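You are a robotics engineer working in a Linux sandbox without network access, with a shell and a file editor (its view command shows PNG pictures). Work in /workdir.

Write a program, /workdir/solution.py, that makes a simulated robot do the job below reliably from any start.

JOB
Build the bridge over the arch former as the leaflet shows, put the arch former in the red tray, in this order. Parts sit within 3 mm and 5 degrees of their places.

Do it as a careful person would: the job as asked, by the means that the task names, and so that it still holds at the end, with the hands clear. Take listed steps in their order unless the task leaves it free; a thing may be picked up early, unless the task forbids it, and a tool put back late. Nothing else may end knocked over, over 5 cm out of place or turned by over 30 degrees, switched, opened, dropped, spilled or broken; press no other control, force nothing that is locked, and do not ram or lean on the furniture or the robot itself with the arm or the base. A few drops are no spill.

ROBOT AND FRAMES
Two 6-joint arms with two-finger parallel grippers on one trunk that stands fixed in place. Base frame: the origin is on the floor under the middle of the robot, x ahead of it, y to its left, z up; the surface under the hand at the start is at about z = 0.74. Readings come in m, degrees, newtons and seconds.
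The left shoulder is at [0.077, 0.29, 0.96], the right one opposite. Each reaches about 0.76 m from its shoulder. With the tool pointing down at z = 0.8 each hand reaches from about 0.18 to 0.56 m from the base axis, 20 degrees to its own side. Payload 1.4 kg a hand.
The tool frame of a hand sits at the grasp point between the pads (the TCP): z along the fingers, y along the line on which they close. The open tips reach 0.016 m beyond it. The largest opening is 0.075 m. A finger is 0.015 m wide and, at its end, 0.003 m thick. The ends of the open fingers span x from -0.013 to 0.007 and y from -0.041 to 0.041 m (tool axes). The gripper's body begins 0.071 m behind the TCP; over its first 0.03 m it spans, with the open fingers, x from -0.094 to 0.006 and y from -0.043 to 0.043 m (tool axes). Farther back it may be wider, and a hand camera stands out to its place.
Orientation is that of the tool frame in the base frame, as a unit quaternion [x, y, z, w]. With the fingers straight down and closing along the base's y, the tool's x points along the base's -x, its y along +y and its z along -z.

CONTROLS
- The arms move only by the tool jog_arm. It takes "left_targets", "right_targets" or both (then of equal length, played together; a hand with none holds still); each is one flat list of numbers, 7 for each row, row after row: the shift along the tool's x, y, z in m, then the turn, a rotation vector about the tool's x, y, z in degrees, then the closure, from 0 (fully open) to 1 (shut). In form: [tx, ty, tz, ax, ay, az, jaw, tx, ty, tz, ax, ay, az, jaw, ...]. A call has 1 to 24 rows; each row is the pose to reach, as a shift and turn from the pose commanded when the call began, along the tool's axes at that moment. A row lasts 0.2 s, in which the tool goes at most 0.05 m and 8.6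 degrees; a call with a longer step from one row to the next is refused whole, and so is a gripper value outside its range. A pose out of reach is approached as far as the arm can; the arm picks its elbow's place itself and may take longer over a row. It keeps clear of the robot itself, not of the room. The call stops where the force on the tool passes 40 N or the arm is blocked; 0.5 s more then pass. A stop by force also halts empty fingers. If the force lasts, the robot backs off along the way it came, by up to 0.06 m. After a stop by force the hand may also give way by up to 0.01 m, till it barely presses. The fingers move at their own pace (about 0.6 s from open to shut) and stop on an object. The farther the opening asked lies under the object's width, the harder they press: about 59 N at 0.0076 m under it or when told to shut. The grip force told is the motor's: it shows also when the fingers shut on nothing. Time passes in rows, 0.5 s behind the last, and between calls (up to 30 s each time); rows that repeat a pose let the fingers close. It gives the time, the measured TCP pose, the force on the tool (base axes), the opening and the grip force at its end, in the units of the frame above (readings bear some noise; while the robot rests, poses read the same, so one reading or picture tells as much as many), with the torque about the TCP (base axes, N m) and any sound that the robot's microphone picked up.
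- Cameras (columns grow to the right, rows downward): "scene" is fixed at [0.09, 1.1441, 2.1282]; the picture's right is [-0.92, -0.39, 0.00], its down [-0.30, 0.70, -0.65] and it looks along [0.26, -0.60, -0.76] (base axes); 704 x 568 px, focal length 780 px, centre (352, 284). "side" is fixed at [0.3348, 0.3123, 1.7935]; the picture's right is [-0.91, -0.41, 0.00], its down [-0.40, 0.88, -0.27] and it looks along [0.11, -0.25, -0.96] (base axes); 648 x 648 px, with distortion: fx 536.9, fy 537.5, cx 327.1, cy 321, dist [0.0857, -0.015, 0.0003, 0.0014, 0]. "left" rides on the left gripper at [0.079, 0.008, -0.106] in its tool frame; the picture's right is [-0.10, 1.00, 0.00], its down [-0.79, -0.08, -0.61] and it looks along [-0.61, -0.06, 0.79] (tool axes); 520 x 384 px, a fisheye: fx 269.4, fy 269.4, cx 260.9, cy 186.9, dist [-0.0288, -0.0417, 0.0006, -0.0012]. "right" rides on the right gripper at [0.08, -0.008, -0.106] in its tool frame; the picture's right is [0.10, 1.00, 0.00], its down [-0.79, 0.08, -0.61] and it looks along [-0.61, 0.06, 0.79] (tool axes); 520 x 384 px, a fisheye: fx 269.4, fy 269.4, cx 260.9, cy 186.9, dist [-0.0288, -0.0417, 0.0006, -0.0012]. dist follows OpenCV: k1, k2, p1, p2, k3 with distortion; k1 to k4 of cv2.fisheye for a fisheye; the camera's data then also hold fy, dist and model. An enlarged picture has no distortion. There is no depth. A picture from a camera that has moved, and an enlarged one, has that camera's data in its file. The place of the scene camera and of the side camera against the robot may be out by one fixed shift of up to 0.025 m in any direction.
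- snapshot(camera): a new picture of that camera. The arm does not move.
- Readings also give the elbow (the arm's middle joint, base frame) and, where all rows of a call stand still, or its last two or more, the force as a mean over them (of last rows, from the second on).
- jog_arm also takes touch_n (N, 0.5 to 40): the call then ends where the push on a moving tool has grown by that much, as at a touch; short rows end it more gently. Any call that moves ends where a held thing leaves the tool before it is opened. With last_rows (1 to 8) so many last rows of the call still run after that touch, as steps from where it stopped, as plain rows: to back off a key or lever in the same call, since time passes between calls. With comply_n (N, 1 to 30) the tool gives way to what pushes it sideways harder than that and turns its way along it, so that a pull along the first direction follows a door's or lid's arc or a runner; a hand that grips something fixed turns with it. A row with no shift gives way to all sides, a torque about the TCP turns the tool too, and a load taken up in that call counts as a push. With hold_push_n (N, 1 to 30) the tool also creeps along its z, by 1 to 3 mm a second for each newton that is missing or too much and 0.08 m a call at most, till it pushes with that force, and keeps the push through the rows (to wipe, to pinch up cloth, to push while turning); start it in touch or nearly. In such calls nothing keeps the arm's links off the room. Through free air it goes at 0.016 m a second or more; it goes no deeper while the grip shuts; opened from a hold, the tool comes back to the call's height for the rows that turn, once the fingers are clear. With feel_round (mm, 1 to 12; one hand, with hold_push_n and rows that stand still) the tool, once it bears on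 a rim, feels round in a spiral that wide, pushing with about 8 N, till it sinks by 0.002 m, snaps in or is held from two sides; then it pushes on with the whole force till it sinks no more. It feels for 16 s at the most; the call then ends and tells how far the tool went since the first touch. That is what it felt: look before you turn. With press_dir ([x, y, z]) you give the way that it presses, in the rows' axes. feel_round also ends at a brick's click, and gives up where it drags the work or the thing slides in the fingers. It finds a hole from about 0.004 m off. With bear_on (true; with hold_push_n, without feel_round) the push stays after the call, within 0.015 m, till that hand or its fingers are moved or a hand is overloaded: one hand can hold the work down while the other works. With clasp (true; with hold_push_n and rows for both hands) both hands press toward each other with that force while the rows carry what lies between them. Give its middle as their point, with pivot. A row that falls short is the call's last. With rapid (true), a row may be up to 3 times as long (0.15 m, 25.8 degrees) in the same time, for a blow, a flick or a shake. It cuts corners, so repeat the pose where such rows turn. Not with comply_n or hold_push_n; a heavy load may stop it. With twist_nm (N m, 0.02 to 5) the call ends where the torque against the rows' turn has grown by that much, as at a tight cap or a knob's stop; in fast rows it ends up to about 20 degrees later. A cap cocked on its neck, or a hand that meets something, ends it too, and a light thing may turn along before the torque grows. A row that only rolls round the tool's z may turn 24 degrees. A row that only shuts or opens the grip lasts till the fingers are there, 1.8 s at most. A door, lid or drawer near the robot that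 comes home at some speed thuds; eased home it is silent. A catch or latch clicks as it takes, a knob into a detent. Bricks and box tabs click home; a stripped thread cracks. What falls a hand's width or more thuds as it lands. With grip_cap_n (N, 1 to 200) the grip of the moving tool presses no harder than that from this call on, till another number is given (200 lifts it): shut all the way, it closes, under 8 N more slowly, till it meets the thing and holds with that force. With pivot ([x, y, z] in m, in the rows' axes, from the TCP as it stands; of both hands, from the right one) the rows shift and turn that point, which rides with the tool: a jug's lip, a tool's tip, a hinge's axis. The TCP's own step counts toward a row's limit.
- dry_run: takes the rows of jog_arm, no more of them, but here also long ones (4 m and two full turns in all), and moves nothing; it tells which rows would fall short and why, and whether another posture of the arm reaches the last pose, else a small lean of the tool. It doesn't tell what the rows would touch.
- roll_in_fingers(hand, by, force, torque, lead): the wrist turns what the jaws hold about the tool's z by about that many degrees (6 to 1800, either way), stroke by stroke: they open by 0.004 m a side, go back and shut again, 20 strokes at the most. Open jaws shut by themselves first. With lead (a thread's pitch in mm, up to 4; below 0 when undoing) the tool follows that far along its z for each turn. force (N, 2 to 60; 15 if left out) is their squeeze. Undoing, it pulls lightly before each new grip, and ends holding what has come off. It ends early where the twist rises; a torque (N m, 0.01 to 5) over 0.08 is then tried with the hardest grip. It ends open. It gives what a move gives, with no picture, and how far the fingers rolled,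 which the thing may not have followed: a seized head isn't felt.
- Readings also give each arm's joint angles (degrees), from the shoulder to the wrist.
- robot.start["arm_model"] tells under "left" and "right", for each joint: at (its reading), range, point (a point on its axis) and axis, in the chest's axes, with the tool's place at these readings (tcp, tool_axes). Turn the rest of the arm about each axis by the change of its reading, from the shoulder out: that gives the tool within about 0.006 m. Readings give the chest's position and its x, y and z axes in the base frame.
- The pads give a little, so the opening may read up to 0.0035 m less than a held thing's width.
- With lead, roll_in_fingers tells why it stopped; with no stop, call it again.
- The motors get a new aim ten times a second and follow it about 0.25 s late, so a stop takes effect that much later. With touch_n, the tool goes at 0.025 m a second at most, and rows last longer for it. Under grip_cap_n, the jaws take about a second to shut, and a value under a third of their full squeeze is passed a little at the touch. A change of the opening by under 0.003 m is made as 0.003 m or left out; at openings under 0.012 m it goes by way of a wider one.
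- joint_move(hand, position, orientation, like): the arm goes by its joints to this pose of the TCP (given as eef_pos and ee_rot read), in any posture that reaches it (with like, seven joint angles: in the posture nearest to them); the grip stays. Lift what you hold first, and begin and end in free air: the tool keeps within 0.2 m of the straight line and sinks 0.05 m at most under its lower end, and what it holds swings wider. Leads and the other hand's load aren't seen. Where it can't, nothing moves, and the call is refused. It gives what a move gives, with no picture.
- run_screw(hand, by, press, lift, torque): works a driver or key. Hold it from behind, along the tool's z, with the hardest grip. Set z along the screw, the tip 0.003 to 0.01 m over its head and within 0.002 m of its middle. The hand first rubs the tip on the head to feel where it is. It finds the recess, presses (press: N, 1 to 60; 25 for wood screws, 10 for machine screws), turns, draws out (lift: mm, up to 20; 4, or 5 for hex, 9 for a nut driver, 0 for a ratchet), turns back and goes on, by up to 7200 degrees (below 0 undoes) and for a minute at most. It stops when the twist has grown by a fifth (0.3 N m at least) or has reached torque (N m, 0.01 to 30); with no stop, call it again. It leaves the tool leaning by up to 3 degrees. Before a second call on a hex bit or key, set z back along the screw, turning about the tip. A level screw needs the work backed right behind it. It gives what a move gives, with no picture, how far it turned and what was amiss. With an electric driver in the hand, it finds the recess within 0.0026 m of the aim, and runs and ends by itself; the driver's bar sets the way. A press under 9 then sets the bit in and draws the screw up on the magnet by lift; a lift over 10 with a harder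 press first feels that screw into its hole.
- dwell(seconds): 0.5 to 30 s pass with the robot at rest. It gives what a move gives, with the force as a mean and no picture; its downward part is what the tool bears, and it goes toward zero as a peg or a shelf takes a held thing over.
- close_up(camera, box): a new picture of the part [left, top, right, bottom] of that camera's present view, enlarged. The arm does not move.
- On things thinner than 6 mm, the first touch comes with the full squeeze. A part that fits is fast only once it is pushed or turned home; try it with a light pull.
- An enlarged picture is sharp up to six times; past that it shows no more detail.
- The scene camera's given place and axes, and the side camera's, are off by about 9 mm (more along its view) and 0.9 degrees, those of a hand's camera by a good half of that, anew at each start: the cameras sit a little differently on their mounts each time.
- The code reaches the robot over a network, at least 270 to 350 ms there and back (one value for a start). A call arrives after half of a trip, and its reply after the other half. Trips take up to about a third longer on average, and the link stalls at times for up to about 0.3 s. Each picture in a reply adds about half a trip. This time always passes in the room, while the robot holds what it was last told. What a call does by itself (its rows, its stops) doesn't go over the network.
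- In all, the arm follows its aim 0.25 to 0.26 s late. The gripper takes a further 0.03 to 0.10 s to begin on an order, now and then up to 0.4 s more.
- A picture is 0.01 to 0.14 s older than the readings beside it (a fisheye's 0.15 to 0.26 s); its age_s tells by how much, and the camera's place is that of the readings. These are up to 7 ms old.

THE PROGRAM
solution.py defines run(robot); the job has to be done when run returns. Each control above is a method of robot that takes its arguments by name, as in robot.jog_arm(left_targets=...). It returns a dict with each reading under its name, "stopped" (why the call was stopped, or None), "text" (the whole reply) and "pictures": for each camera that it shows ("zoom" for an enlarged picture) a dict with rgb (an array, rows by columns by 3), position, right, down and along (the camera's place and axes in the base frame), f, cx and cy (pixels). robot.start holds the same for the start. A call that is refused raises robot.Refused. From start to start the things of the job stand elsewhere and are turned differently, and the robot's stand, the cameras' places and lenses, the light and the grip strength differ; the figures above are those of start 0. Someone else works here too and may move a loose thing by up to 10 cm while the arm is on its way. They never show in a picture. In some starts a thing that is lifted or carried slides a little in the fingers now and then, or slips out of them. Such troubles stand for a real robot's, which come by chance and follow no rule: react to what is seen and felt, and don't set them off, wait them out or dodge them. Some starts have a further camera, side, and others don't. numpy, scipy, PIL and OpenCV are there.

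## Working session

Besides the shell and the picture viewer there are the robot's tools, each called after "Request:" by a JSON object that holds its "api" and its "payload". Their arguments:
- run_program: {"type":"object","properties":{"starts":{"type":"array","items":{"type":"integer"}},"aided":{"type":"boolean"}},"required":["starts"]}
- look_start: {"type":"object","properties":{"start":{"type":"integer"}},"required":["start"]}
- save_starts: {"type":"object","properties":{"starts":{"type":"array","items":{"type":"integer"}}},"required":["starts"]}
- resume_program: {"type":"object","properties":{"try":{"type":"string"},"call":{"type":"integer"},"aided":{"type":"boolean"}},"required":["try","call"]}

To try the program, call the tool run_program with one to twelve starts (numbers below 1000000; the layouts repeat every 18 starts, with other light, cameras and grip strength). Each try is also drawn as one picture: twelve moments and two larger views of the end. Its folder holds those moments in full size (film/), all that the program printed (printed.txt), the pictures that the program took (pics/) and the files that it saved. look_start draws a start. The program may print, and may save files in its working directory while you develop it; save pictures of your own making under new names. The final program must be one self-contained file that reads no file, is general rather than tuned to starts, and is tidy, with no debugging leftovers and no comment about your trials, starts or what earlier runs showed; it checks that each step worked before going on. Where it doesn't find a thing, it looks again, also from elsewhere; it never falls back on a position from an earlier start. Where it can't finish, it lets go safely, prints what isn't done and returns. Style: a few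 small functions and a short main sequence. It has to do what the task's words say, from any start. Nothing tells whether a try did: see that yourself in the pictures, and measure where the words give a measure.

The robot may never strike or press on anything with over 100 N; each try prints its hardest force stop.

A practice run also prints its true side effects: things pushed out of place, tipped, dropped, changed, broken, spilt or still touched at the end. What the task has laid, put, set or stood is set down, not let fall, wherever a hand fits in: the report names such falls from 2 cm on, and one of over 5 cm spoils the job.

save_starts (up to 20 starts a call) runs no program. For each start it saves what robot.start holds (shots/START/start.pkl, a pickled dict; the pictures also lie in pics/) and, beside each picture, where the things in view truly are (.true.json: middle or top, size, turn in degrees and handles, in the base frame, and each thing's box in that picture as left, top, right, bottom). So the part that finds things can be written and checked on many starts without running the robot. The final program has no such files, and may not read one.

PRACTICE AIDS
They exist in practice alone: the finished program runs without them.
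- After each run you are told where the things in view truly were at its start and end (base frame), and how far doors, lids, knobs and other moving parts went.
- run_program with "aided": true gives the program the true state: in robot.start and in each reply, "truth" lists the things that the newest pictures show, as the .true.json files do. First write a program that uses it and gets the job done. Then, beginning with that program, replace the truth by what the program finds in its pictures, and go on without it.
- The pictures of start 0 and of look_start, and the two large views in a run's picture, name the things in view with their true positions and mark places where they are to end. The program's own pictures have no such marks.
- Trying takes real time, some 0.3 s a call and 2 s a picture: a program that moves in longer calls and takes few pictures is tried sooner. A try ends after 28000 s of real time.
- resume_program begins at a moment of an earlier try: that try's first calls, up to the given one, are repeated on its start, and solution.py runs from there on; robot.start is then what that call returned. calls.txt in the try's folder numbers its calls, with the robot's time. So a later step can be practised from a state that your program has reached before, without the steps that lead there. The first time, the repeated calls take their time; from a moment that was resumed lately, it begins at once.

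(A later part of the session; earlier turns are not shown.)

```bash
cd /workdir && cat src/d_arm.py src/f_plan.py
```

```text
# ---------------------------------------------------------------- the arms

LIMITS = np.array([[-100, 64], [-88, 118], [31, 175], [-88, 88], [2, 178], [-118, 118]])
UPPER_ARM, FOREARM, FOREARM_BEND = 264, np.hypot(245, 60), np.degrees(np.arctan2(60, 245))
DOWN = turn(Y, 180)              # fingers down, camera towards the robot
HAND = DOWN @ shift(44, 0, 166.3)
AHEAD = np.array([0.0, 30, 97, 53, 90, 0])
OPEN = 75.0


def frames(side, q):
    """The six joints' frames and the tool's, for joint angles in degrees."""
    q = np.moveaxis(q, -1, 0)
    links = [shift(60, 300 * side, 960) @ turn(Z, -side * q[0]), shift(20) @ turn(Y, q[1]),
             shift(z=UPPER_ARM) @ turn(Y, q[2] - 90), shift(245, 0, 60) @ turn(Y, q[3] - 90),
             shift(z=-74) @ turn(X, side * (q[4] - 90)), turn(Z, side * q[5]), HAND]
    return list(itertools.accumulate(links, np.matmul))


def joint_angles(side, T):
    """The joint angles for tool poses, and how many mm these stay short of full stretch."""
    T = T @ inv(HAND)
    x, y, z = np.moveaxis(T[..., :3, 3] / MM - [60, 300 * side, 960], -1, 0)
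    heading = np.arctan2(y, x) / DEG
    M = turn(Z, -heading) @ T
    pitch, roll, spin = np.arctan2(M[..., 0, 2], M[..., 2, 2]), np.arcsin(-M[..., 1, 2].clip(-1, 1)), np.arctan2(M[..., 1, 0], M[..., 1, 1])
    out, up = np.hypot(x, y) - 20 + 74 * np.sin(pitch), z + 74 * np.cos(pitch)
    stretch = np.hypot(out, up)
    bend = np.arccos(((stretch ** 2 - UPPER_ARM ** 2 - FOREARM ** 2) / (2 * UPPER_ARM * FOREARM)).clip(-1, 1))
    shoulder = (np.arctan2(out, up) - np.arctan2(FOREARM * np.sin(bend), UPPER_ARM + FOREARM * np.cos(bend))) / DEG
    elbow = bend / DEG + FOREARM_BEND
    q = np.stack([-side * heading, shoulder, elbow, pitch / DEG + 180 - shoulder - elbow,
                  side * roll / DEG + 90, side * spin / DEG], -1)
    return q, UPPER_ARM + FOREARM - stretch


def levers(side, q):
    """The joints' places and axes, and the tool's place."""
    F = np.stack(frames(side, q), -3)
    axes = F[..., :6, :3, :3] @ np.array([-side * Z, Y, Y, Y, side * X, side * Z])[..., None]
    return F[..., :6, :3, 3], axes[..., 0], F[..., 6:, :3, 3]


def weight_torques(side, q):
    """Roughly what the arm's own weight puts on each joint, in N m."""
    at, axes, tool = levers(side, q)
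    centres = np.concatenate([(at[..., 1:3, :] + at[..., 2:4, :]) / 2, at[..., 4:5, :], 0.6 * at[..., 4:5, :] + 0.4 * tool], -2)
    weights = np.array([12, 10, 8, 7]) * (np.arange(6)[:, None] <= [1, 2, 3, 5])
    return (np.cross(Z, weights @ centres - weights.sum(1)[:, None] * at) * axes).sum(-1)


def joint_step(side, q, step):
    """The change of the joint angles that, to first order, shifts the tool by a step in mm."""
    at, axes, tool = levers(side, q)
    J = np.concatenate([np.cross(axes, tool - at), axes], -1)
    return np.linalg.solve(J @ np.swapaxes(J, -1, -2) + 1e-4 * np.eye(6), J[..., :3] @ step[..., None] * MM)[..., 0] / DEG


def picture_pose(picture):
    u, _, v = np.linalg.svd(np.array([picture["right"], picture["down"], picture["along"]]).T)
    return pose(picture["position"], u @ v)


class Arm:
    """One arm. It learns how far its tool and camera truly lie from the readings, and is steered in true poses."""

    # The errors: shift of the base (mm), joint offsets (degrees), joint sag (degrees per N m), step of the camera on its mount.
    BASE, OFFSET, SAG, MOUNT = slice(0, 3), slice(3, 9), slice(9, 15), slice(15, 21)
    USUAL = np.r_[[0] * 9, 0, 0.05, 0.1, 0.5, 0.5, 0, [0] * 6]
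    DOUBT = np.array([40, 40, 2, 1.5, 1.5, 1.5, 4, 4, 4, 0.01, 0.1, 0.15, 0.3, 0.4, 0.1, 6, 6, 6, 0.7, 0.7, 0.7])
    DRIFT = np.r_[[0.3] * 3, [0.03] * 6, [0] * 12]

    def __init__(self, robot, name):
        self.robot, self.name, self.side = robot, name, 1 if name == "left" else -1
        self.errors, self.covariance = self.USUAL.copy(), np.diag(self.DOUBT ** 2)
        self.lens = robot.start["pictures"][name]
        self.part, self.held = None, None            # what it holds, and that part's pose in the tool frame
        self.failed = []                             # tool poses at which a grasp went wrong
        self.take(robot.dwell(seconds=0.5))
        self.aim, self.opening = self.read, OPEN
        self.given_mount = inv(self.read) @ picture_pose(robot.snapshot(camera=name)["pictures"][name])

    def take(self, reply):
        self.read = pose(reply[self.name + "_eef_pos"], Rotation.from_quat(reply[self.name + "_ee_rot"]).as_matrix())
        self.width = reply[self.name + "_grip_width"] / MM
        if self.part:
            self.part.T = self.tool @ self.held

    def bent(self, q, errors):
        return q + errors[..., self.OFFSET] + errors[..., self.SAG] * weight_torques(self.side, q)

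    def trim(self, errors):
        """The shift in mm by which the joints make up for their offsets, so that the fingertips read true straight ahead."""
        return between(frames(self.side, self.bent(AHEAD, errors))[-1], frames(self.side, AHEAD)[-1])[..., :3]

    def true_pose(self, read, errors):
        q = joint_angles(self.side, read)[0]
        true = self.bent(q, errors)
        true += joint_step(self.side, true, self.trim(errors))
        return moved(read @ inv(frames(self.side, q)[-1]) @ frames(self.side, true)[-1], errors[..., self.BASE])

    @property
    def tool(self):
        return self.true_pose(self.read, self.errors)

    @property
    def mount(self):
        return moved(self.given_mount, self.errors[self.MOUNT])

    def stretch(self, T):
        """For true poses: the joint readings but for the sag, the true joint angles, and the mm left to the end of reach.

        Near full stretch the elbow cannot make up the trim, and the force reading runs wild.
        """
        true, true_short = joint_angles(self.side, moved(T, -self.errors[self.BASE]))
        q, short = joint_angles(self.side, moved(T, -self.errors[self.BASE] - self.trim(self.errors)))
        outward = short - true_short
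        least = np.maximum(6, abs(outward) / 2 + 1)
        spare = true_short - (2 * least - outward) ** 2 / (4 * least)
        true_short = true_short - np.minimum(spare, 0)
        short = (true_short + outward + np.sqrt(np.maximum(true_short * (true_short + 2 * outward), 0))) / 2
        elbow = FOREARM_BEND + 2 * np.arccos(1 - short / (UPPER_ARM + FOREARM)) / DEG
        q[..., 1:4] += (elbow - q[..., 2])[..., None] * [-0.49, 1, -0.51]
        return q - self.errors[self.OFFSET], true, spare

    def room(self, T):
        """How many degrees or mm the true poses T leave to the joints' limits and to the end of reach."""
        *q, spare = self.stretch(T)
        inside = np.minimum(np.array(q) - LIMITS[:, 0] + [0, 0, 99, 0, 0, 0], LIMITS[:, 1] - np.array(q))
        return np.minimum(spare, inside.min((0, -1)) - 1)

    def effort(self, T, least=2):
        """How awkward it is to work at the true poses T; endless where they leave less than the least room."""
        room = np.minimum(self.room(T), self.room(shift(z=20) @ T) + 1)
        cost = 0.3 * np.clip(9 - room, 0, None) + 2 * (1 + T[:, 2, 2]) + 3 * np.clip(-T[:, 2, 0], 0, None) ** 2
        cost += 0.5 * np.clip(5 - self.trunk_room(T), 0, None)
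        for failed in self.failed:
            cost += 8 * (abs(T - failed) < [0.3, 0.3, 0.3, 20 * MM]).all((1, 2))
        return np.where(room > least, cost, np.inf)

    def joints(self, T):
        """The joint readings that put the tool truly at T, or as near as they can."""
        aim = T
        for _ in range(3):
            q = self.stretch(aim)[0]
            q = np.clip(q - self.errors[self.SAG] * weight_torques(self.side, q), *LIMITS.T)
            aim = moved(aim, between(self.true_pose(frames(self.side, q)[-1], self.errors), T)[..., :3].clip(-4, 4))
        return q

    def learn(self, predict, fit):
        """Kalman update of the errors from a fit; predict tells for given errors where its shape should have shown."""
        noise = np.linalg.inv(fit.information + np.eye(6) * 1e-4) + np.diag([0.2, 0.2, 0.2, 0.05, 0.05, 0.05]) ** 2
        errors, self.covariance = self.errors, self.covariance + np.diag(self.DRIFT ** 2)
        for _ in range(3):
            steps = between(fit.T, predict(errors + np.vstack([np.zeros(21), np.eye(21) * 0.01])))
            H = (steps[1:] - steps[0]).T / 0.01
            play = H[:, self.OFFSET] * 0.1
            gain = self.covariance @ H.T @ np.linalg.inv(H @ self.covariance @ H.T + noise + play @ play.T)
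            errors = self.errors + gain @ (H @ (errors - self.errors) - steps[0])
        self.errors, self.covariance = errors, self.covariance - gain @ H @ self.covariance

    def learn_landmark(self, T, fit):
        read = self.read
        self.learn(lambda e: fit.view.T @ inv(self.true_pose(read, e) @ moved(self.given_mount, e[:, self.MOUNT])) @ T, fit)

    def learn_mount(self, fit):
        self.learn(lambda e: fit.view.T @ inv(moved(self.given_mount, e[:, self.MOUNT])), fit)

    def body(self, T, width, load=()):
        """The hand at the pose T, with what it carries (bodies in the tool frame)."""
        pitch = frames(self.side, joint_angles(self.side, T)[0])[3] @ shift(z=-74)
        return Body.joined([Body.joined([*fingers(width), PALM, CAMERA, *load]).at(T), WRIST.at(pitch)])

    def trunk_room(self, T):
        """How many mm the hand's camera and its body stay beyond the zone round the trunk that the robot keeps free."""
        ahead = apply(T, np.array([[120, 0, -140], [-20, 0, -60]]) * MM)[..., 0] / MM - self.errors[0] - self.trim(self.errors)[0]
        return (ahead - [135, 240]).min(-1)

    def blockers(self):
        return [body.at(self.tool) for body in fingers(self.width) + [PALM]]

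    def look(self, points, border=12):
        """An enlarged picture of the points."""
        lens = self.lens
        K = np.array([[lens["f"], 0, lens["cx"]], [0, lens["fy"], lens["cy"]], [0, 0, 1]])
        seen = apply(inv(self.tool @ self.mount), points)
        seen[:, 2] = np.maximum(seen[:, 2], MM)
        pixels = cv2.fisheye.projectPoints(seen[None], np.zeros(3), np.zeros(3), K, np.array(lens["dist"]))[0][0]
        frame = np.array([lens["cx"], lens["cy"]]) + np.array([[-180], [180]])
        low, high = np.clip([pixels.min(0) - border, pixels.max(0) + border], *frame)
        half = max((high - low).max() / 2, 45)
        middle = np.clip((low + high) / 2, frame[0] + half, frame[1] - half)
        part = np.r_[middle - half, middle + half].round().astype(int).tolist()
        for _ in range(4):       # a picture lags behind its readings, so it only counts once the arm is at rest
            picture = self.robot.close_up(camera=self.name, box=part)["pictures"]["zoom"]
            before, self.read = self.read, picture_pose(picture) @ inv(self.given_mount)
            if max(apart(before, self.read) * np.array([1, 3])) < 0.8:
                break
            trace("restless", between(before, self.read))
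        return View(picture, self.tool @ self.mount)

    def play(self, poses, openings, touching=False, **options):
        """Sends poses (as read) and openings (mm) as rows.

        Rows count from the commanded pose, which the robot does not tell: `aim` tracks it, and in free air the readings correct it.
        """
        openings = np.broadcast_to(openings, len(poses))
        for first in range(0, len(poses), 24):
            part = slice(first, first + 24)
            steps = between(np.eye(4), inv(self.aim) @ poses[part]) * [MM, MM, MM, 1, 1, 1]
            rows = np.column_stack([steps, np.clip(1 - openings[part] / OPEN, 0, 1)])
            reply = self.robot.jog_arm(**{self.name + "_targets": rows.ravel().tolist()}, **options)
            self.take(reply)
            self.aim, self.opening = poses[part][-1], openings[part][-1]
            if reply["stopped"] or "out of reach" in reply["text"]:
                self.aim = self.read
                if "left the tool" in reply["text"]:
                    self.part = None
                raise Trouble(f"the {self.name} arm did not get there: {reply['stopped'] or 'out of reach'}")
        lag = between(self.aim, self.read)
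        if not touching:
            if max(abs(lag * [1, 1, 1, 3, 3, 3])) > 2:
                trace("LAG", lag, len(poses), joint_angles(self.side, self.aim)[0].round())
            self.aim = moved(self.aim, lag / 2)

    def follow(self, waypoints, pace=44.0, **options):
        """Goes by the joints through the waypoints (joint angles), at most `pace` mm a row, and eases in and out."""
        path = [joint_angles(self.side, self.aim)[0], *waypoints]
        fine = np.vstack([path[0]] + [np.linspace(a, b, 41)[1:] for a, b in zip(path, path[1:])])
        T = frames(self.side, fine)[-1]
        distance, angle = apart(T[:-1], T[1:])
        rows = np.max([distance / pace, angle / min(7.5, pace / 2), abs(np.diff(fine, axis=0)).max(1) / min(8, pace)], 0)
        way = np.r_[0, np.cumsum(rows + 1e-6)]
        speed = np.minimum(np.arange(1, way[-1] + 4.5), np.arange(1, way[-1] + 4.5)[::-1] * 0.75 - 0.75).clip(0, 3)
        marks = np.cumsum(np.r_[speed, 0, 0]) / speed.sum() * way[-1]
        q = np.column_stack([np.interp(marks, way, joint) for joint in fine.T])
        self.play(frames(self.side, q)[-1], self.opening, **options)

    def move(self, T, pace=10.0, **options):
        """Goes straight to the true pose T."""
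        here = self.true_pose(self.aim, self.errors)
        self.follow(self.joints(moved(here, np.outer(np.arange(1, 7) / 6, between(here, T)))), pace, **options)

    def settle(self, T, axes=(1, 1, 1)):
        """Goes to T and makes up, along the given axes, for what the joints' friction leaves it short."""
        lag = np.zeros(3)
        for _ in range(3):
            self.aim = moved(self.aim, 0.6 * lag.clip(-2.5, 2.5))
            self.move(T, pace=2.5, touching=True)
            lag = between(self.aim, self.read)[:3] * axes
            trace("  settle", lag)
            if np.linalg.norm(lag * [1, 1, 0.4]) < 0.7:
                break

    def grip(self, opening, rows=1, **options):
        self.play(np.repeat(self.aim[None], rows, 0), np.linspace(self.opening, opening, rows + 1)[1:], **options)


# ---------------------------------------------------------------- ways to hold, lay down and fit the parts

class Part:
    def __init__(self, kind, T):
        self.kind, self.shape, self.T = kind, SHAPES[kind], T
        self.site, self.touch_ups = None, 0          # its place on the plate once it is built in; how often it was set right

    @property
    def body(self):
        return self.shape.body.at(self.T)

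    @property
    def middle(self):
        return apply(self.T, self.shape.middle)


# Pairs of faces to grip: the closing axis, the width, the points for the fingertips, and a cost.
GRIPS = {
    "former": [(Y, 22, [(-42, 0, 11), (-60, 0, 11), (-72, 0, 11)], 1), (X, 40, [(0, 0, 40), (0, 28, 30), (0, -28, 30)], 0)],
    "abutment": [(X, 44, [(0, 3, 19), (0, 12, 24)], 0), (Y, 65.4, [(0, 0, 15)], 5), (Z, 39.2, [(0, 0, 19.6)], 3)],
    "stone": [(X, 44, [(0, 0, 11), (0, 0, 15)], 0), (Z, 26, [(0, 0, 13), (8, 0, 13)], 2), (Y, 31, [(0, 0, 18), (0, 0, 22)], 4)],
    "pier": [(X, 44, [(0, 0, 32), (0, 0, 42)], 0.5), (Y, 25.8, [(0, 0, 30), (0, 0, 42)], 0)],
    "deck": [(X, 50, [(0, y, z) for y in (-90, -60, -30, 30, 60, 90) for z in (4, 7)], 0)],
    "lamp": [(X, 14, [(0, 0, 45)], 0), (X, 18, [(0, 0, 5)], 3)],
}
# The ways a part can lie, as the direction in its own frame that points down.
RESTS = {
    "former": [-Z, X],
    "abutment": [-Z, X, -X, Y, -Y, (0, -0.45, 0.89), (0, -0.29, 0.96)],
    "stone": [-Z, Z, (0, 0.986, -0.168), X],
    "pier": [-Z, X, Y],
    "deck": [-Z],
    "lamp": [-Z, (1, 0, 0.035)],
    "tray": [-Z],
    "plate": [-Z],
}
GRIPS["keystone"], RESTS["keystone"] = GRIPS["stone"], RESTS["stone"]
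SPARE = 16.0                     # how much wider than a part the fingers open round it


def symmetries(kind):
    return turn(Z, np.arange(0, 360, {"former": 360, "abutment": 360, "lamp": 22.5}.get(kind, 180)))


def resting(kind, down):
    """The pose of a part that lies with this direction down, its middle over the origin."""
    T = pose(rotation=Rotation.align_vectors([-Z], [down])[0].as_matrix())
    x, y, _ = apply(T, SHAPES[kind].middle)
    return pose((-x, -y, -apply(T, SHAPES[kind].body.corners)[:, 2].min())) @ T


def leanings(downs, degrees=22):
    """The directions that point down where a part leans on something, instead of lying with one of these down."""
    cone = apply(turn(Z, np.arange(0, 360, 45)) @ turn(X, degrees), [-Z])[:, 0]
    return [direction for down in downs for direction in Rotation.align_vectors([down], [-Z])[0].apply(cone)]


@functools.cache
def grasps(kind):
    """Tool poses in a part's frame, with their widths and costs."""
    found = []
    for axis, width, points, cost in GRIPS[kind]:
        onto = turn(Z, 90) if axis is X else turn(X, 90) if axis is Z else np.eye(4)
        for point, lean, flip in itertools.product(points, range(0, 360, 6), (0, 180)):
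            G = shift(*point) @ onto @ turn(Y, lean) @ turn(Z, flip) @ DOWN @ shift(2, 0, -16)
            hand = Body.joined(fingers(width + 6) + [PALM, CAMERA]).at(G)
            if hand.gap(SHAPES[kind].body) > 0.9:
                off_middle = np.linalg.norm(np.cross(axis, shift(*point)[:3, 3] - SHAPES[kind].middle)) / MM
                found.append((G, width, cost + off_middle / 30))
    return tuple(map(np.array, zip(*found)))


def upward(T):
    """The direction in which the open fingers of a hand at T slide off a part."""
    return unit(Z - T[2, 1] * T[:3, 1])


def tipped(T, degrees):
    """A part of the bridge, tipped towards the robot about its near edge."""
    return pivoted(T, T[:3, 3] - 22 * MM * X, Y, -degrees)


def on_bridge(part):
    return part.body.corners[:, 2].min() > PLATE_Z + 15 * MM


def twisted(part, degrees):
    """The pose that a part takes when fingers that close askew square it up: on the bridge it tips, elsewhere it turns."""
    if on_bridge(part):
        return tipped(part.T, abs(degrees))
    return pivoted(part.T, part.middle, Z, degrees)


class Move:
    """A part taken up with one grasp (its index among `grasps`) and put down at `goal`."""

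    def __init__(self, arm, part, twist, symmetry, index):
        self.arm, self.part, self.twist, self.symmetry = arm, part, twist, symmetry
        self.grasp, self.width = grasps(part.kind)[0][index], grasps(part.kind)[1][index]
        self.opening = OPEN if twist else min(OPEN, self.width + SPARE)
        self.goal, self.last, self.in_the_way, self.hands = None, False, [], []

    @property
    def tool(self):
        return twisted(self.part, self.twist) @ self.symmetry @ self.grasp


class Planner:
    """Finds the cheapest way from some parts to some goals, over regrasps on the table where no single grasp does it."""

    HAND_CORNERS = np.vstack([b.corners for b in fingers(50) + [PALM, CAMERA]])
    REGRASP, CLEARING = 10.0, 25.0

    def __init__(self, arms, fixed, loose):
        self.arms, self.loose = arms, loose
        bodies = [fixed] + [part.body for part in loose]
        self.obstacles = Body.joined(bodies)
        self.first_solid = np.cumsum([0] + [len(b.corner_counts) for b in bodies[:-1]])

    def reach_costs(self, kind, poses, slant):
        """For each pose of the part, the cost of each arm's grasps as far as reach and the table's top decide it.

        The line on which the fingers close may be `slant` degrees off the level.
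        """
        G, _, base = grasps(kind)
        up = np.einsum("ni,gij->ngj", poses[:, 2], G)
        lowest = functools.reduce(np.minimum, (up[..., :3] @ corner for corner in self.HAND_CORNERS)) + up[..., 3]
        n, g = np.nonzero((lowest > TABLE_Z + MM) & (up[..., 2] < 0.1) & (abs(up[..., 1]) < np.sin(slant * DEG)))
        T = poses[n] @ G[g]
        costs = np.full((len(poses), len(self.arms), len(G)), np.inf)
        for a, arm in enumerate(self.arms):
            costs[n, a, g] = base[g] + arm.effort(T)
        return costs.reshape(len(poses), -1)

    def crowding(self, hand, part):
        """The cost of the hand being where it is, and the loose parts that would have to go first."""
        gaps = np.minimum.reduceat(hand.gaps(self.obstacles), self.first_solid)
        others = [(gap, other) for gap, other in zip(gaps[1:], self.loose) if other is not part]
        in_the_way = [other for gap, other in others if gap < 3]
        tightest = min([gaps[0] + 3] + [gap for gap, _ in others if gap >= 3])
        return np.inf if gaps[0] < 1 else 0.6 * max(0, 9 - tightest) + self.CLEARING * len(in_the_way), in_the_way

    def first_move(self, parts, goals, goal_costs, stages, twists=(0,)):
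        kind = parts[0].kind
        G, widths, _ = grasps(kind)
        starts = list(itertools.product(parts, twists, symmetries(kind)))
        poses = np.concatenate([[twisted(part, twist) @ S for part, twist, S in starts], goals, stages])
        costs = np.vstack([self.reach_costs(kind, poses[:len(starts)], 46), self.reach_costs(kind, poses[len(starts):], 23.6)])
        at_start, at_goal, at_stage = np.split(costs, np.cumsum([len(starts), len(goals)]))
        at_start += np.array([[abs(twist)] for _, twist, _ in starts])
        at_goal += goal_costs[:, None]
        checked = {}
        while way := self.cheapest(at_start, at_goal, at_stage):
            (start, k), (goal, _) = way[:2]
            move = Move(self.arms[k // len(G)], *starts[start], k % len(G))
            if all(key in checked for key in way):
                move.goal, move.last = poses[goal], len(way) == 2
                move.hands = [checked[key][0] for key in way]
                move.in_the_way = [other for key in way for other in checked[key][1]]
                return move
            for node, k in set(way) - set(checked):
                arm, g = self.arms[k // len(G)], k % len(G)
                opening = move.opening if node == start else min(OPEN, widths[g] + SPARE)
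                hand = arm.body(poses[node] @ G[g], [widths[g], opening])
                extra, in_the_way = self.crowding(hand, move.part)
                if node == start and move.twist and arm.body(move.tool, OPEN).gap(move.part.body) < 2:
                    extra = np.inf
                costs[node, k] += extra
                checked[node, k] = hand, in_the_way

    def cheapest(self, at_start, at_goal, at_stage):
        """The (pose, grasp) pairs at which the part is taken up and put down on the cheapest way."""
        holding, lying = [at_goal.min(0)], []
        for _ in range(3 if len(at_stage) else 0):
            if (at_start + holding[-1]).min() < self.REGRASP * len(holding):
                break
            lying.append(self.REGRASP + (at_stage + holding[-1]).min(1))
            holding.append((at_stage + lying[-1][:, None]).min(0))
        totals = np.array([at_start + h for h in holding])
        if not np.isfinite(totals.min()):
            return None
        regrasps, start, k = np.unravel_index(totals.argmin(), totals.shape)
        way = [(start, k)]
        for level in reversed(range(regrasps)):
            stage = (at_stage[:, k] + lying[level]).argmin()
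            node = len(at_start) + len(at_goal) + stage
            way.append((node, k))
            k = (at_stage[stage] + holding[level]).argmin()
            way.append((node, k))
        return way + [(len(at_start) + at_goal[:, k].argmin(), k)]
```

```bash
cd /workdir && cat src/g_cell.py src/h_hands.py src/i_find.py
```

```text
# ---------------------------------------------------------------- the table and what is known to stand on it

CELL = 4.0                       # mm, the grain of maps of the table


def footprint(body, origin, size):
    """A map, with rows along y, of where the body's lower solids stand."""
    cells = np.zeros(size, np.uint8)
    for solid in body.solids():
        if solid[:, 2].min() < TABLE_Z + 70 * MM:
            cv2.fillConvexPoly(cells, cv2.convexHull(((solid[:, :2] / MM - origin) / CELL).round().astype(np.int32)), 1)
    return cells


class Cell:
    def __init__(self, robot):
        self.robot, self.arms = robot, [Arm(robot, name) for name in ("left", "right")]
        self.plate, self.parts = None, []

    def of_kind(self, kind):
        return [part for part in self.parts if part.kind == kind]

    def built(self):
        return [part for part in self.parts if part.site is not None]

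    def loose(self):
        return [part for part in self.parts if part.site is None and part.kind != "tray"]

    def place(self, site):
        return self.plate.T @ site.T

    def bodies(self, without=None):
        return [part.body for part in [self.plate] + self.parts if part and part is not without]

    def fixed(self, without=None):
        """The table, the plate, the leaflet behind it, the tray and the bridge as far as it stands."""
        parts = [part for part in [self.plate] + self.built() + self.of_kind("tray") if part is not without]
        return Body.joined([TABLE, LEAFLET.at(self.plate.T)] + [part.body for part in parts])

    def bridge(self, without=()):
        """The plate with what is built on it, as one shape."""
        return Shape([(colour, apply(inv(self.plate.T) @ part.T, corners) / MM) for part in [self.plate] + self.built()
                      if part not in without for colour, corners in part.shape.solids], self.plate.shape.lines)

    def stages(self, part, downs, avoid=()):
        """Roomy poses for laying the part on the table: some well-spread ones for each yaw and each direction that is to point down."""
        x0, y0, _ = self.plate.T[:3, 3] / MM
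        x, y = np.meshgrid(np.arange(max(x0 - 280, 220), 620, CELL), np.arange(y0 - 460, y0 + 460, CELL))
        taken = footprint(Body.joined(self.bodies(without=part) + list(avoid)), (x[0, 0], y[0, 0]), x.shape)
        room = cv2.distanceTransform(1 - taken, cv2.DIST_L2, 3) * CELL
        stages = []
        for down, yaw in itertools.product(downs, range(0, 360, 15)):
            T = turn(Z, yaw) @ resting(part.kind, down)
            least = cv2.erode(room, footprint(part.shape.body.at(T), (-38 * CELL, -38 * CELL), (77, 77)), borderValue=0)
            merit = np.where(least > 14, np.minimum(least, 50) - abs(y - y0) / 25 - abs(x - 400) / 25, -np.inf)
            for _ in range(10):
                if np.isfinite(merit.max()):
                    best = np.unravel_index(merit.argmax(), merit.shape)
                    stages.append(shift(x[best], y[best], TABLE_Z / MM) @ T)
                    merit[np.hypot(x - x[best], y - y[best]) < 70] = -np.inf
        return np.reshape(stages, (-1, 4, 4))

    def easiest(self, arms, tools, costs, opening, part, least=2, bulk=0):
        """The arm and the index of the tool pose that cost least, among those that leave the hand clear of all but the part.

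        The hand behind the fingers needs `bulk` mm more. Gives None where there is no such pose.
        """
        obstacles = Body.joined([self.fixed(without=part)] + [other.body for other in self.loose() if other is not part])
        costs = costs + np.array([arm.effort(tools, least) for arm in arms])
        for a, i in zip(*np.unravel_index(np.argsort(costs, None)[:np.isfinite(costs).sum()], costs.shape)):
            gaps = obstacles.gaps(arms[a].body(tools[i], opening))
            if min(gaps.min(), gaps[6 * np.size(opening):].min() - bulk) > least / 2:
                return arms[a], i
        return None


# ---------------------------------------------------------------- going about, taking up and letting go

RAISE = np.array([0, -1, 0, 1, 0, 0])
LYING = (5, 5, 1.5, 0.7, 0.7, 5)                  # how far a part on the table may be from where it was last seen
LEANING = (6, 7)
SLIDES = np.array([shift(x, 0, z) for x, z in itertools.product(range(-20, 21, 10), repeat=2) if 0 < np.hypot(x, z) < 25])


def go(cell, arm, T):
    """Takes the hand to T by the joints, as high as it needs to keep clear of all things; a load stays low, lest it fall far."""
    floor = TABLE.at(shift(z=6 if arm.part else 60))
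    obstacles = Body.joined([floor, LEAFLET.at(cell.plate.T), *cell.bodies(without=arm.part)] if cell.plate else [floor])
    load = [arm.part.shape.body.at(arm.held)] if arm.part else []
    start, end = joint_angles(arm.side, arm.aim)[0], arm.joints(T)

    @functools.cache
    def leg(a, b):
        far = apart(*frames(arm.side, np.array([a, b]))[-1])
        length = far[0] + 2 * far[1]
        q = np.linspace(a, b, int(length / 25) + 3)
        gaps = [arm.body(tool, arm.width, load).gap(obstacles) for tool in arm.true_pose(frames(arm.side, q)[-1], arm.errors)]
        cramped = np.clip(-arm.trunk_room(frames(arm.side, q)[-1]), 0, None)
        return length * (1 + np.mean(np.clip(25 - np.array(gaps), 0, None) ** 2 + cramped ** 2) / 10)

    def raised(q, degrees):
        return tuple(np.clip(q + RAISE * degrees, *LIMITS.T))

    ways = [[tuple(start), raised(start, a), raised(end, b), tuple(end)] for a, b in itertools.product((0, 3, 7, 13, 24), repeat=2)]
    arm.follow(min(ways, key=lambda way: sum(map(leg, way, way[1:])))[1:])


def park(cell, arm):
    parking = shift(300, 510 * arm.side, 1000) @ turn(Z, 40 * arm.side) @ turn(Y, -15) @ DOWN
    if apart(arm.tool, parking)[0] > 60:
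        go(cell, arm, parking)


def travel(cell, arm, T):
    """Goes to T once the other arm is out of the way."""
    park(cell, next(other for other in cell.arms if other is not arm))
    go(cell, arm, T)


def backed(T, distance):
    return pose(upward(T) * distance * MM) @ T


def lookalikes(part, downs):
    """For each of these ways to lie, the poses that are most like the part's present one."""
    ground = pose([*part.middle[:2], part.body.corners[:, 2].min()])
    for down in downs:
        poses = ground @ turn(Z, np.arange(0, 360, 5)) @ resting(part.kind, down)
        distances = np.linalg.norm(apply(poses, part.shape.body.corners)[:, :, None] - part.body.corners, axis=3)
        yield from poses[distances.min(2).mean(1).argmin() - np.array([0, 36])]


def find_again(cell, arm, part):
    """Updates a lying part's pose from a close look, which also shows whether it lies on another face or leans on something."""
    view, others = arm.look(part.body.corners, 25), cell.bodies(without=part)
    fit = Fit(part.shape, part.T, view, (1.5, 1) if on_bridge(part) else LYING, arm.blockers() + others)
    if part in cell.loose() and not on_bridge(part):
        upright, rests = part.T[2, 2] > 0.99, RESTS[part.kind]
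        if fit.score < 0.7 or not upright:
            fit = fit.or_better(lookalikes(part, rests), LYING, 1.3 if upright else 1.02)
        if fit.score < 0.7 and part.body.gap(Body.joined(others)) < 8:
            fit = fit.or_better(lookalikes(part, leanings(rests)), LEANING, 1.3)
    note("lying", part, fit)
    if fit.score < (0.33 if part.kind == "tray" else 0.45):
        raise Trouble(f"the {part.kind} is not where it was seen")
    part.T = fit.T


def check_grip(move):
    if not -5 < move.arm.width - move.width < 3:
        raise Trouble(f"the fingers are {move.arm.width:.0f} mm apart, which does not suit the {move.part.kind}")


def check_hold(cell, move, view, carried=False):
    """Measures how the held part sits in the fingers; one that was carried may have slid far between them.

    The deck is seen from its end, where a roll or a long slide hardly shows; the pads keep it square. The lamp is as dark as the deck.
    """
    arm, part = move.arm, move.part
    guess, spread = arm.tool @ arm.held, (1.5, 1.5, 1.5, 1.5, 0.05 if part.kind == "deck" else 1.5, 1.5)
    slid = arm.tool @ SLIDES @ arm.held if carried and part.kind != "deck" else ()
    fit = best_fit(part.shape, guess, view, spread, arm.blockers() + cell.bodies(without=part), axes=guess[:3, :3], others=slid)
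    note("held", part, fit)
    if fit.score < (0.25 if part.kind == "lamp" else 0.4):
        raise Trouble(f"the {part.kind} does not show in the fingers")
    part.T, arm.held = fit.T, inv(arm.tool) @ fit.T


def reach_round(cell, move):
    """Brings the open fingers round the part. Gives False where the part turns out to lie otherwise than planned."""
    arm, part, planned = move.arm, move.part, move.tool
    arm.opening = move.opening
    travel(cell, arm, backed(move.tool, 50))
    for distance in (16, 0):
        find_again(cell, arm, part)
        if (np.array(apart(planned, move.tool)) > 8).any():
            return False
        arm.move(backed(move.tool, distance), pace=8 if distance else 4)
        if apart(arm.tool, backed(move.tool, distance))[0] > 5:
            raise Trouble(f"the fingers met something on their way to the {part.kind}")
    return True


def take_hold(move, force=200):
    arm, part = move.arm, move.part
    arm.grip(0, touching=True, grip_cap_n=force)
    if not -5 < arm.width - move.width < 3:
        let_go(arm, move.opening)
        raise Trouble(f"the fingers did not close flat on the {part.kind}")
    arm.part, arm.held = part, inv(arm.tool) @ move.tool @ inv(move.grasp)


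def let_go(arm, opening):
    """Opens the fingers and lifts them clear."""
    arm.part = None
    arm.grip(opening, rows=4, touching=True)
    arm.move(backed(arm.tool, 45), pace=6)


def set_down(arm, goal, opening):
    arm.move(shift(z=-1.5) @ goal @ inv(arm.held), pace=5, touching=True)
    arm.part.T = goal
    let_go(arm, opening)


def lay_down(cell, move):
    """Lays the held part at the move's goal, on the table or in the tray."""
    arm = move.arm
    travel(cell, arm, shift(z=35) @ move.goal @ inv(arm.held))
    check_grip(move)
    check_hold(cell, move, arm.look(move.part.body.corners, 30), carried=True)
    if move.last:
        tray = cell.of_kind("tray")[0]
        before = tray.T
        find_again(cell, arm, tray)
        move.goal = tray.T @ inv(before) @ move.goal
    tool = move.goal @ inv(arm.held)
    if not cell.easiest([arm], tool[None], 0, [arm.width, move.opening], move.part, least=-2):
        raise Trouble(f"the {move.part.kind} sits too far askew in the fingers")
    set_down(arm, move.goal, move.opening)


def put_aside(cell, arm):
    """Lays whatever the fingers hold on a free spot of the table, the way it hangs."""
    part, opening = arm.part, min(OPEN, arm.width + SPARE)
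    stages = cell.stages(part, [-part.T[2, :3]])
    hand = apply(stages @ inv(arm.held), Planner.HAND_CORNERS)[..., 2].min(-1)
    stages = shift(z=np.clip((TABLE_Z - hand) / MM + 3, 0, None)) @ stages
    choice = cell.easiest([arm], stages @ inv(arm.held), apart(stages, part.T)[0] / 100, opening, part)
    if not choice:
        raise Trouble(f"there is no room to lay the {part.kind} down")
    travel(cell, arm, shift(z=35) @ stages[choice[1]] @ inv(arm.held))
    set_down(arm, stages[choice[1]], opening)


# ---------------------------------------------------------------- finding things

KIT = {"tray": 1, "deck": 1, "former": 1, "abutment": 2, "pier": 2, "keystone": 1, "stone": 6, "lamp": 1}     # large things first
TRUST = 0.52


def colour_maps(view):
    """Where each of the kit's colours shows, judged against the grey of the table."""
    image = np.log(cv2.GaussianBlur(view.image, (0, 0), 1) + 2)
    pale = image[(np.ptp(image, axis=2) < 0.25) & (image[..., 1] >= np.percentile(image[..., 1], 60))]
    red, green, blue = np.moveaxis(image - (np.median(pale, 0) if len(pale) else 0), -1, 0)
    warm, cool, dark = red - green, blue - green, ndimage.grey_closing(green, 101) - green
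    return {"tan": (warm - cool > 0.09) & (warm > -0.02) & (warm < 0.22), "orange": (warm > 0.2) & (cool < -0.4),
            "red": (warm > 0.45) & (cool > -0.4), "grey": (warm - cool < 0.07) & (abs(warm) < 0.12) & (dark > 0.2),
            "slate": (abs(warm) < 0.2) & (abs(cool) < 0.25) & (dark > 0.7), "bottle": (warm < -0.05) & (green < -0.35),
            "green": warm < -0.08}


def silhouette(view, solids, margin=0):
    mask = np.zeros(view.image.shape[:2], np.uint8)
    for solid in solids:
        pixels, depth = view.project(solid)
        if depth.min() > 0.01:
            cv2.fillConvexPoly(mask, cv2.convexHull(pixels.round().astype(np.int32)), 1)
    return cv2.dilate(mask, np.ones((2 * margin + 1,) * 2, np.uint8)) > 0


class Search:
    """The search for one kind of thing in a wide picture, among the known bodies."""

    UNSEEN = 0.3                 # what a point counts that is covered or outside the picture

    def __init__(self, view, kind, known):
        self.view, self.shape, self.known = view, SHAPES[kind], known
        self.colour = self.shape.solids[0][0]
        self.inside = np.vstack([corners.mean(0) + share * (corners[::len(corners) // 8] - corners.mean(0))
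                                 for own, corners in self.shape.solids[:2] if own == self.colour for share in (0.8, 0.45)])
        self.covered = silhouette(view, [solid for body in known for solid in body.solids()
                                         if solid[:, 2].max() > PLATE_Z + 2 * MM or kind == "lamp"], 3)
        self.coloured = np.where(self.covered, self.UNSEEN, colour_maps(view)[self.colour])
        edges = cv2.Canny(cv2.GaussianBlur(view.image, (0, 0), 1.2).astype(np.uint8), 12, 30)
        self.to_edge = cv2.distanceTransform(255 - edges, cv2.DIST_L2, 3)

    def sample(self, picture, points, beyond):
        u, v = np.moveaxis(self.view.project(points)[0].round().astype(int), -1, 0)
        within = (u >= 0) & (v >= 0) & (u < self.view.size[0]) & (v < self.view.size[1])
        return np.where(within, picture[v * within, u * within], beyond)

    def rim(self, rest):
        """Points along the edges that show from above."""
        shape = self.shape
        upper = (np.maximum(shape.left @ rest[2, :3], shape.right @ rest[2, :3]) > 0.7) & ~shape.smooth
        marks = np.r_[0, np.cumsum(np.linalg.norm(shape.end - shape.start, axis=1)[upper] ** 0.5)]
        ends = np.stack([shape.start[upper], shape.end[upper]], 1).reshape(-1, 3)
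        return np.column_stack([np.interp(np.linspace(0, marks[-1], 32), np.repeat(marks, 2)[1:-1], end) for end in ends.T])

    def guesses(self, rest, area, yaws):
        """Poses of the thing, lying as `rest` somewhere in the area (mm), that suit the colours and edges, with their merits."""
        radius = np.ptp(self.shape.body.corners, axis=0).max() / 2 / MM
        step = np.clip(radius / 9, 3, 7)
        places = shift(*np.meshgrid(np.arange(*area[0], step), np.arange(*area[1], step)))[..., :3, 3].reshape(-1, 3)
        middles = places + apply(rest, self.shape.middle)
        scale = MM * self.view.f / self.view.project(middles)[1]
        likely = (self.sample(self.coloured, middles, 0) == 1) & (self.sample(self.to_edge, middles, 0) < radius * scale)
        places, blur, rim = places[likely, None], step * scale[likely, None], self.rim(rest)
        for T in turn(Z, np.arange(*yaws, step / radius / DEG)) @ rest:
            colour = self.sample(self.coloured, places + apply(T, self.inside), self.UNSEEN).mean(1)
            good = colour > 0.55
            merits = colour[good] + np.exp(-(self.sample(self.to_edge, places[good] + apply(T, rim), 99) / blur[good]) ** 2).mean(1)
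            yield pose(places[good, 0][merits > 1.1]) @ T, merits[merits > 1.1]

    def fits(self, ways, spread, count):
        """Fits of the best guesses that differ from each other."""
        poses, merits = map(np.concatenate, zip(*(guess for way in ways for guess in self.guesses(*way))))
        corners = apply(poses, self.inside[:8])
        for _ in range(count):
            if merits.any():
                best = merits.argmax()
                merits[np.linalg.norm(corners - corners[best], axis=2).max(1) < 14 * MM] = 0
                yield Fit(self.shape, poses[best].copy(), self.view, spread, self.known)

    def evidence(self, T):
        """How well the colour fills the silhouette at T and ends with it, times the share of it that shows; and that share."""
        share = np.mean(self.sample(self.covered, apply(T, self.inside), True) == 0)
        own, others = ([apply(T, corners) for colour, corners in self.shape.solids if (colour == self.colour) == same] for same in (1, 0))
        inside = silhouette(self.view, own) & ~silhouette(self.view, others) & ~self.covered
        ring = silhouette(self.view, own + others, 8) & ~silhouette(self.view, own + others, 2) & ~self.covered
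        if not (inside.any() and ring.any()):
            return 0.0, 0.0
        shadows = 0.4 if self.colour == "grey" else 0        # they have the colour of the grey parts
        return share * (self.coloured[inside].mean() - max(0, self.coloured[ring].mean() - shadows)), share


def finds(searches, ways, spread, count):
    """Fits from each picture, the most trusted first; trust needs clear edges there and the right colours in all pictures."""
    def trust(fit):
        evidence, share = np.sum([search.evidence(fit.T) for search in searches], 0)
        return np.sqrt(fit.score * max(0, evidence) / (share + 0.3))
    return sorted(((trust(fit), fit) for search in searches for fit in search.fits(ways, spread, count)), key=lambda find: -find[0])


def look_over(cell, arm, target, lean=0, yaw=0, roll=0, distance=330):
    """Takes the hand camera to where it sees the target (mm) ahead of the fingers."""
    leans, backs = np.meshgrid(lean + np.arange(-15, 41, 5), np.arange(0, 200, 20))
    R = turn(X, -arm.side * roll) @ turn(Y, -leans.ravel()) @ turn(Z, -arm.side * yaw) @ DOWN
    sight = R[:, :3, :3] @ [-np.sin(18 * DEG), 0, np.cos(18 * DEG)]
    T = shift(-backs.ravel()) @ pose((target - sight * distance) * MM) @ R @ pose(-arm.mount[:3, 3])
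    lack = np.maximum.reduce([15 - arm.room(T), 10 - arm.trunk_room(T), 880 - T[:, 2, 3] / MM]).clip(0)
    things = Body.joined([TABLE] + cell.bodies())
    T = T[np.argsort(10 * lack + abs(leans.ravel() - lean) + backs.ravel() / 2)]
    travel(cell, arm, next((tool for tool in T if arm.body(tool, OPEN).gap(things) > 25), T[0]))


def wide_view(arm):
    return arm.look(apply(arm.tool @ arm.mount, box((-1, 1), (-1, 1), [1])))


def find_plate(cell, arm):
    for x, y, yaw in ((530, -40, 10), (530, 200, 0), (530, -280, 0), (400, 0, 30), (650, 0, 30)):
        look_over(cell, arm, (x, y, TABLE_Z / MM), 15, yaw, distance=420)
        way = shift(z=PLATE_Z / MM), ((300, 800), (-500, 500)), (-20, 20)
        for trust, fit in finds([Search(wide_view(arm), "plate", arm.blockers())], [way], (15, 3), 6):
            if trust > 0.3 and fit.score > 0.5:
                note(f"found {trust:.2f}", Part("plate", fit.T), fit)
                return fit
    raise Trouble("the plate does not show")


def calibrate(cell, arm):
    """Learns the camera's place on the hand from the fingers, and the arm's errors from the plate."""
    for opening in (45, OPEN):
        arm.grip(opening)
        view = arm.look(apply(arm.tool, box((-40, 6), (-45, 45), (-25, 16)) * MM))
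        view.T = arm.mount
        fit = Fit(finger_outline(arm.width), np.eye(4), view, (np.sqrt(arm.covariance[15, 15]) + 0.3, 0.5))
        trace("finger", round(fit.score, 2))
        if fit.score > 0.5:
            arm.learn_mount(fit)
    fit = find_plate(cell, arm)
    cell.plate = cell.plate or Part("plate", pose([*fit.T[:2, 3], PLATE_Z]))
    arm.learn_landmark(cell.plate.T, fit)
    target, sightings = cell.plate.middle / MM, 0
    for lean, yaw, roll in ((15, 0, 0), (25, 45, 0), (20, 65, 30), (45, 20, -15), (20, -70, 10), (10, -30, -15)):
        look_over(cell, arm, target, lean, yaw, roll, distance=270)
        fit = best_fit(cell.plate.shape, cell.plate.T, arm.look(cell.plate.body.corners), (4, 1), arm.blockers())
        note("plate", cell.plate, fit)
        if fit.score > 0.38:
            arm.learn_landmark(cell.plate.T, fit)
            sightings += 1
    if sightings < 3:
        raise Trouble(f"the {arm.name} hand's camera does not see the plate well")
    trace("errors", arm.errors, arm.trim(arm.errors))


def ways_to_lie(kind, plate, thorough, leaning):
    """Where and how to search for a kind of part: on the table, on the plate or leaning; the former often lies half on both."""
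    x, y, _ = plate[:3, 3] / MM
    table, top = ((x - 300, x + 170), (y - 620, y + 620)), ((x - 95, x + 45), (y - 150, y + 150))
    downs = RESTS[kind][:None if thorough else 1]
    tilted = leanings(downs) if leaning else leanings(downs[:1], 13) if kind == "former" else []
    return [(shift(z=z / MM) @ resting(kind, down), area, (0, 360 / len(symmetries(kind)) if down is downs[0] else 360))
            for z, area, options in ((TABLE_Z, table, downs + tilted), (PLATE_Z, top, downs)) for down in options]


def missing(cell):
    return [kind for kind, count in KIT.items() if len(cell.of_kind(kind)) < count]


def identify(cell, views, thorough, leaning=()):
    """Fills the cell's list of parts from wide pictures; parts of the kinds in `leaning` may lean on something."""
    cell.parts = [part for part in cell.parts if part.site is not None]
    for kind, count in KIT.items():
        ways = ways_to_lie(kind, cell.plate.T, thorough, kind in leaning)
        spread = (5, 5) if kind in ("former", *leaning) else LYING
        wanted = count - len(cell.of_kind(kind))
        searches = [Search(view, kind, hand + cell.bodies()) for view, hand in views if wanted]
        for trust, fit in finds(searches, ways, spread, 2 * wanted + 3):
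            part, eye = Part(kind, fit.T), fit.view.T[:3, 3]
            seen_already = any(other.body.hides((2 * part.middle - eye)[None], eye)[0] for other in cell.of_kind(kind))
            overlaps = any(part.body.gap(other.body) < -5 for other in cell.parts)
            if trust > TRUST and len(cell.of_kind(kind)) < count and not seen_already and not overlaps:
                note(f"found {trust:.2f}", part, fit)
                cell.parts.append(part)


def survey(cell):
    """Finds the tray and all parts that are not built in; looks again from elsewhere while some are missing."""
    views = []
    for stations in ([(-200, 130, 0, 0), (-20, 130, 15, 0), (-20, 390, 15, 0), (-200, 390, 0, 0)],
                     [(-170, 20, 0, -40), (60, 60, 30, 30), (60, 300, 20, -30), (-60, 520, 5, 30), (-200, 500, 0, -50), (-170, 260, 0, 50)]):
        for arm in cell.arms:
            for x, y, lean, yaw in stations:
                look_over(cell, arm, cell.plate.T[:3, 3] / MM + [x, y * arm.side, -16], lean, yaw)
                views.append((wide_view(arm), arm.blockers()))
            park(cell, arm)
        for thorough in (False, True):
            identify(cell, views, thorough)
            if not missing(cell):
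                return
        trace("MISSING", missing(cell))
    search_bridge(cell)
    if missing(cell):
        identify(cell, views, True, missing(cell))
    if missing(cell):
        raise Trouble(f"not found: {', '.join(missing(cell))}")
```

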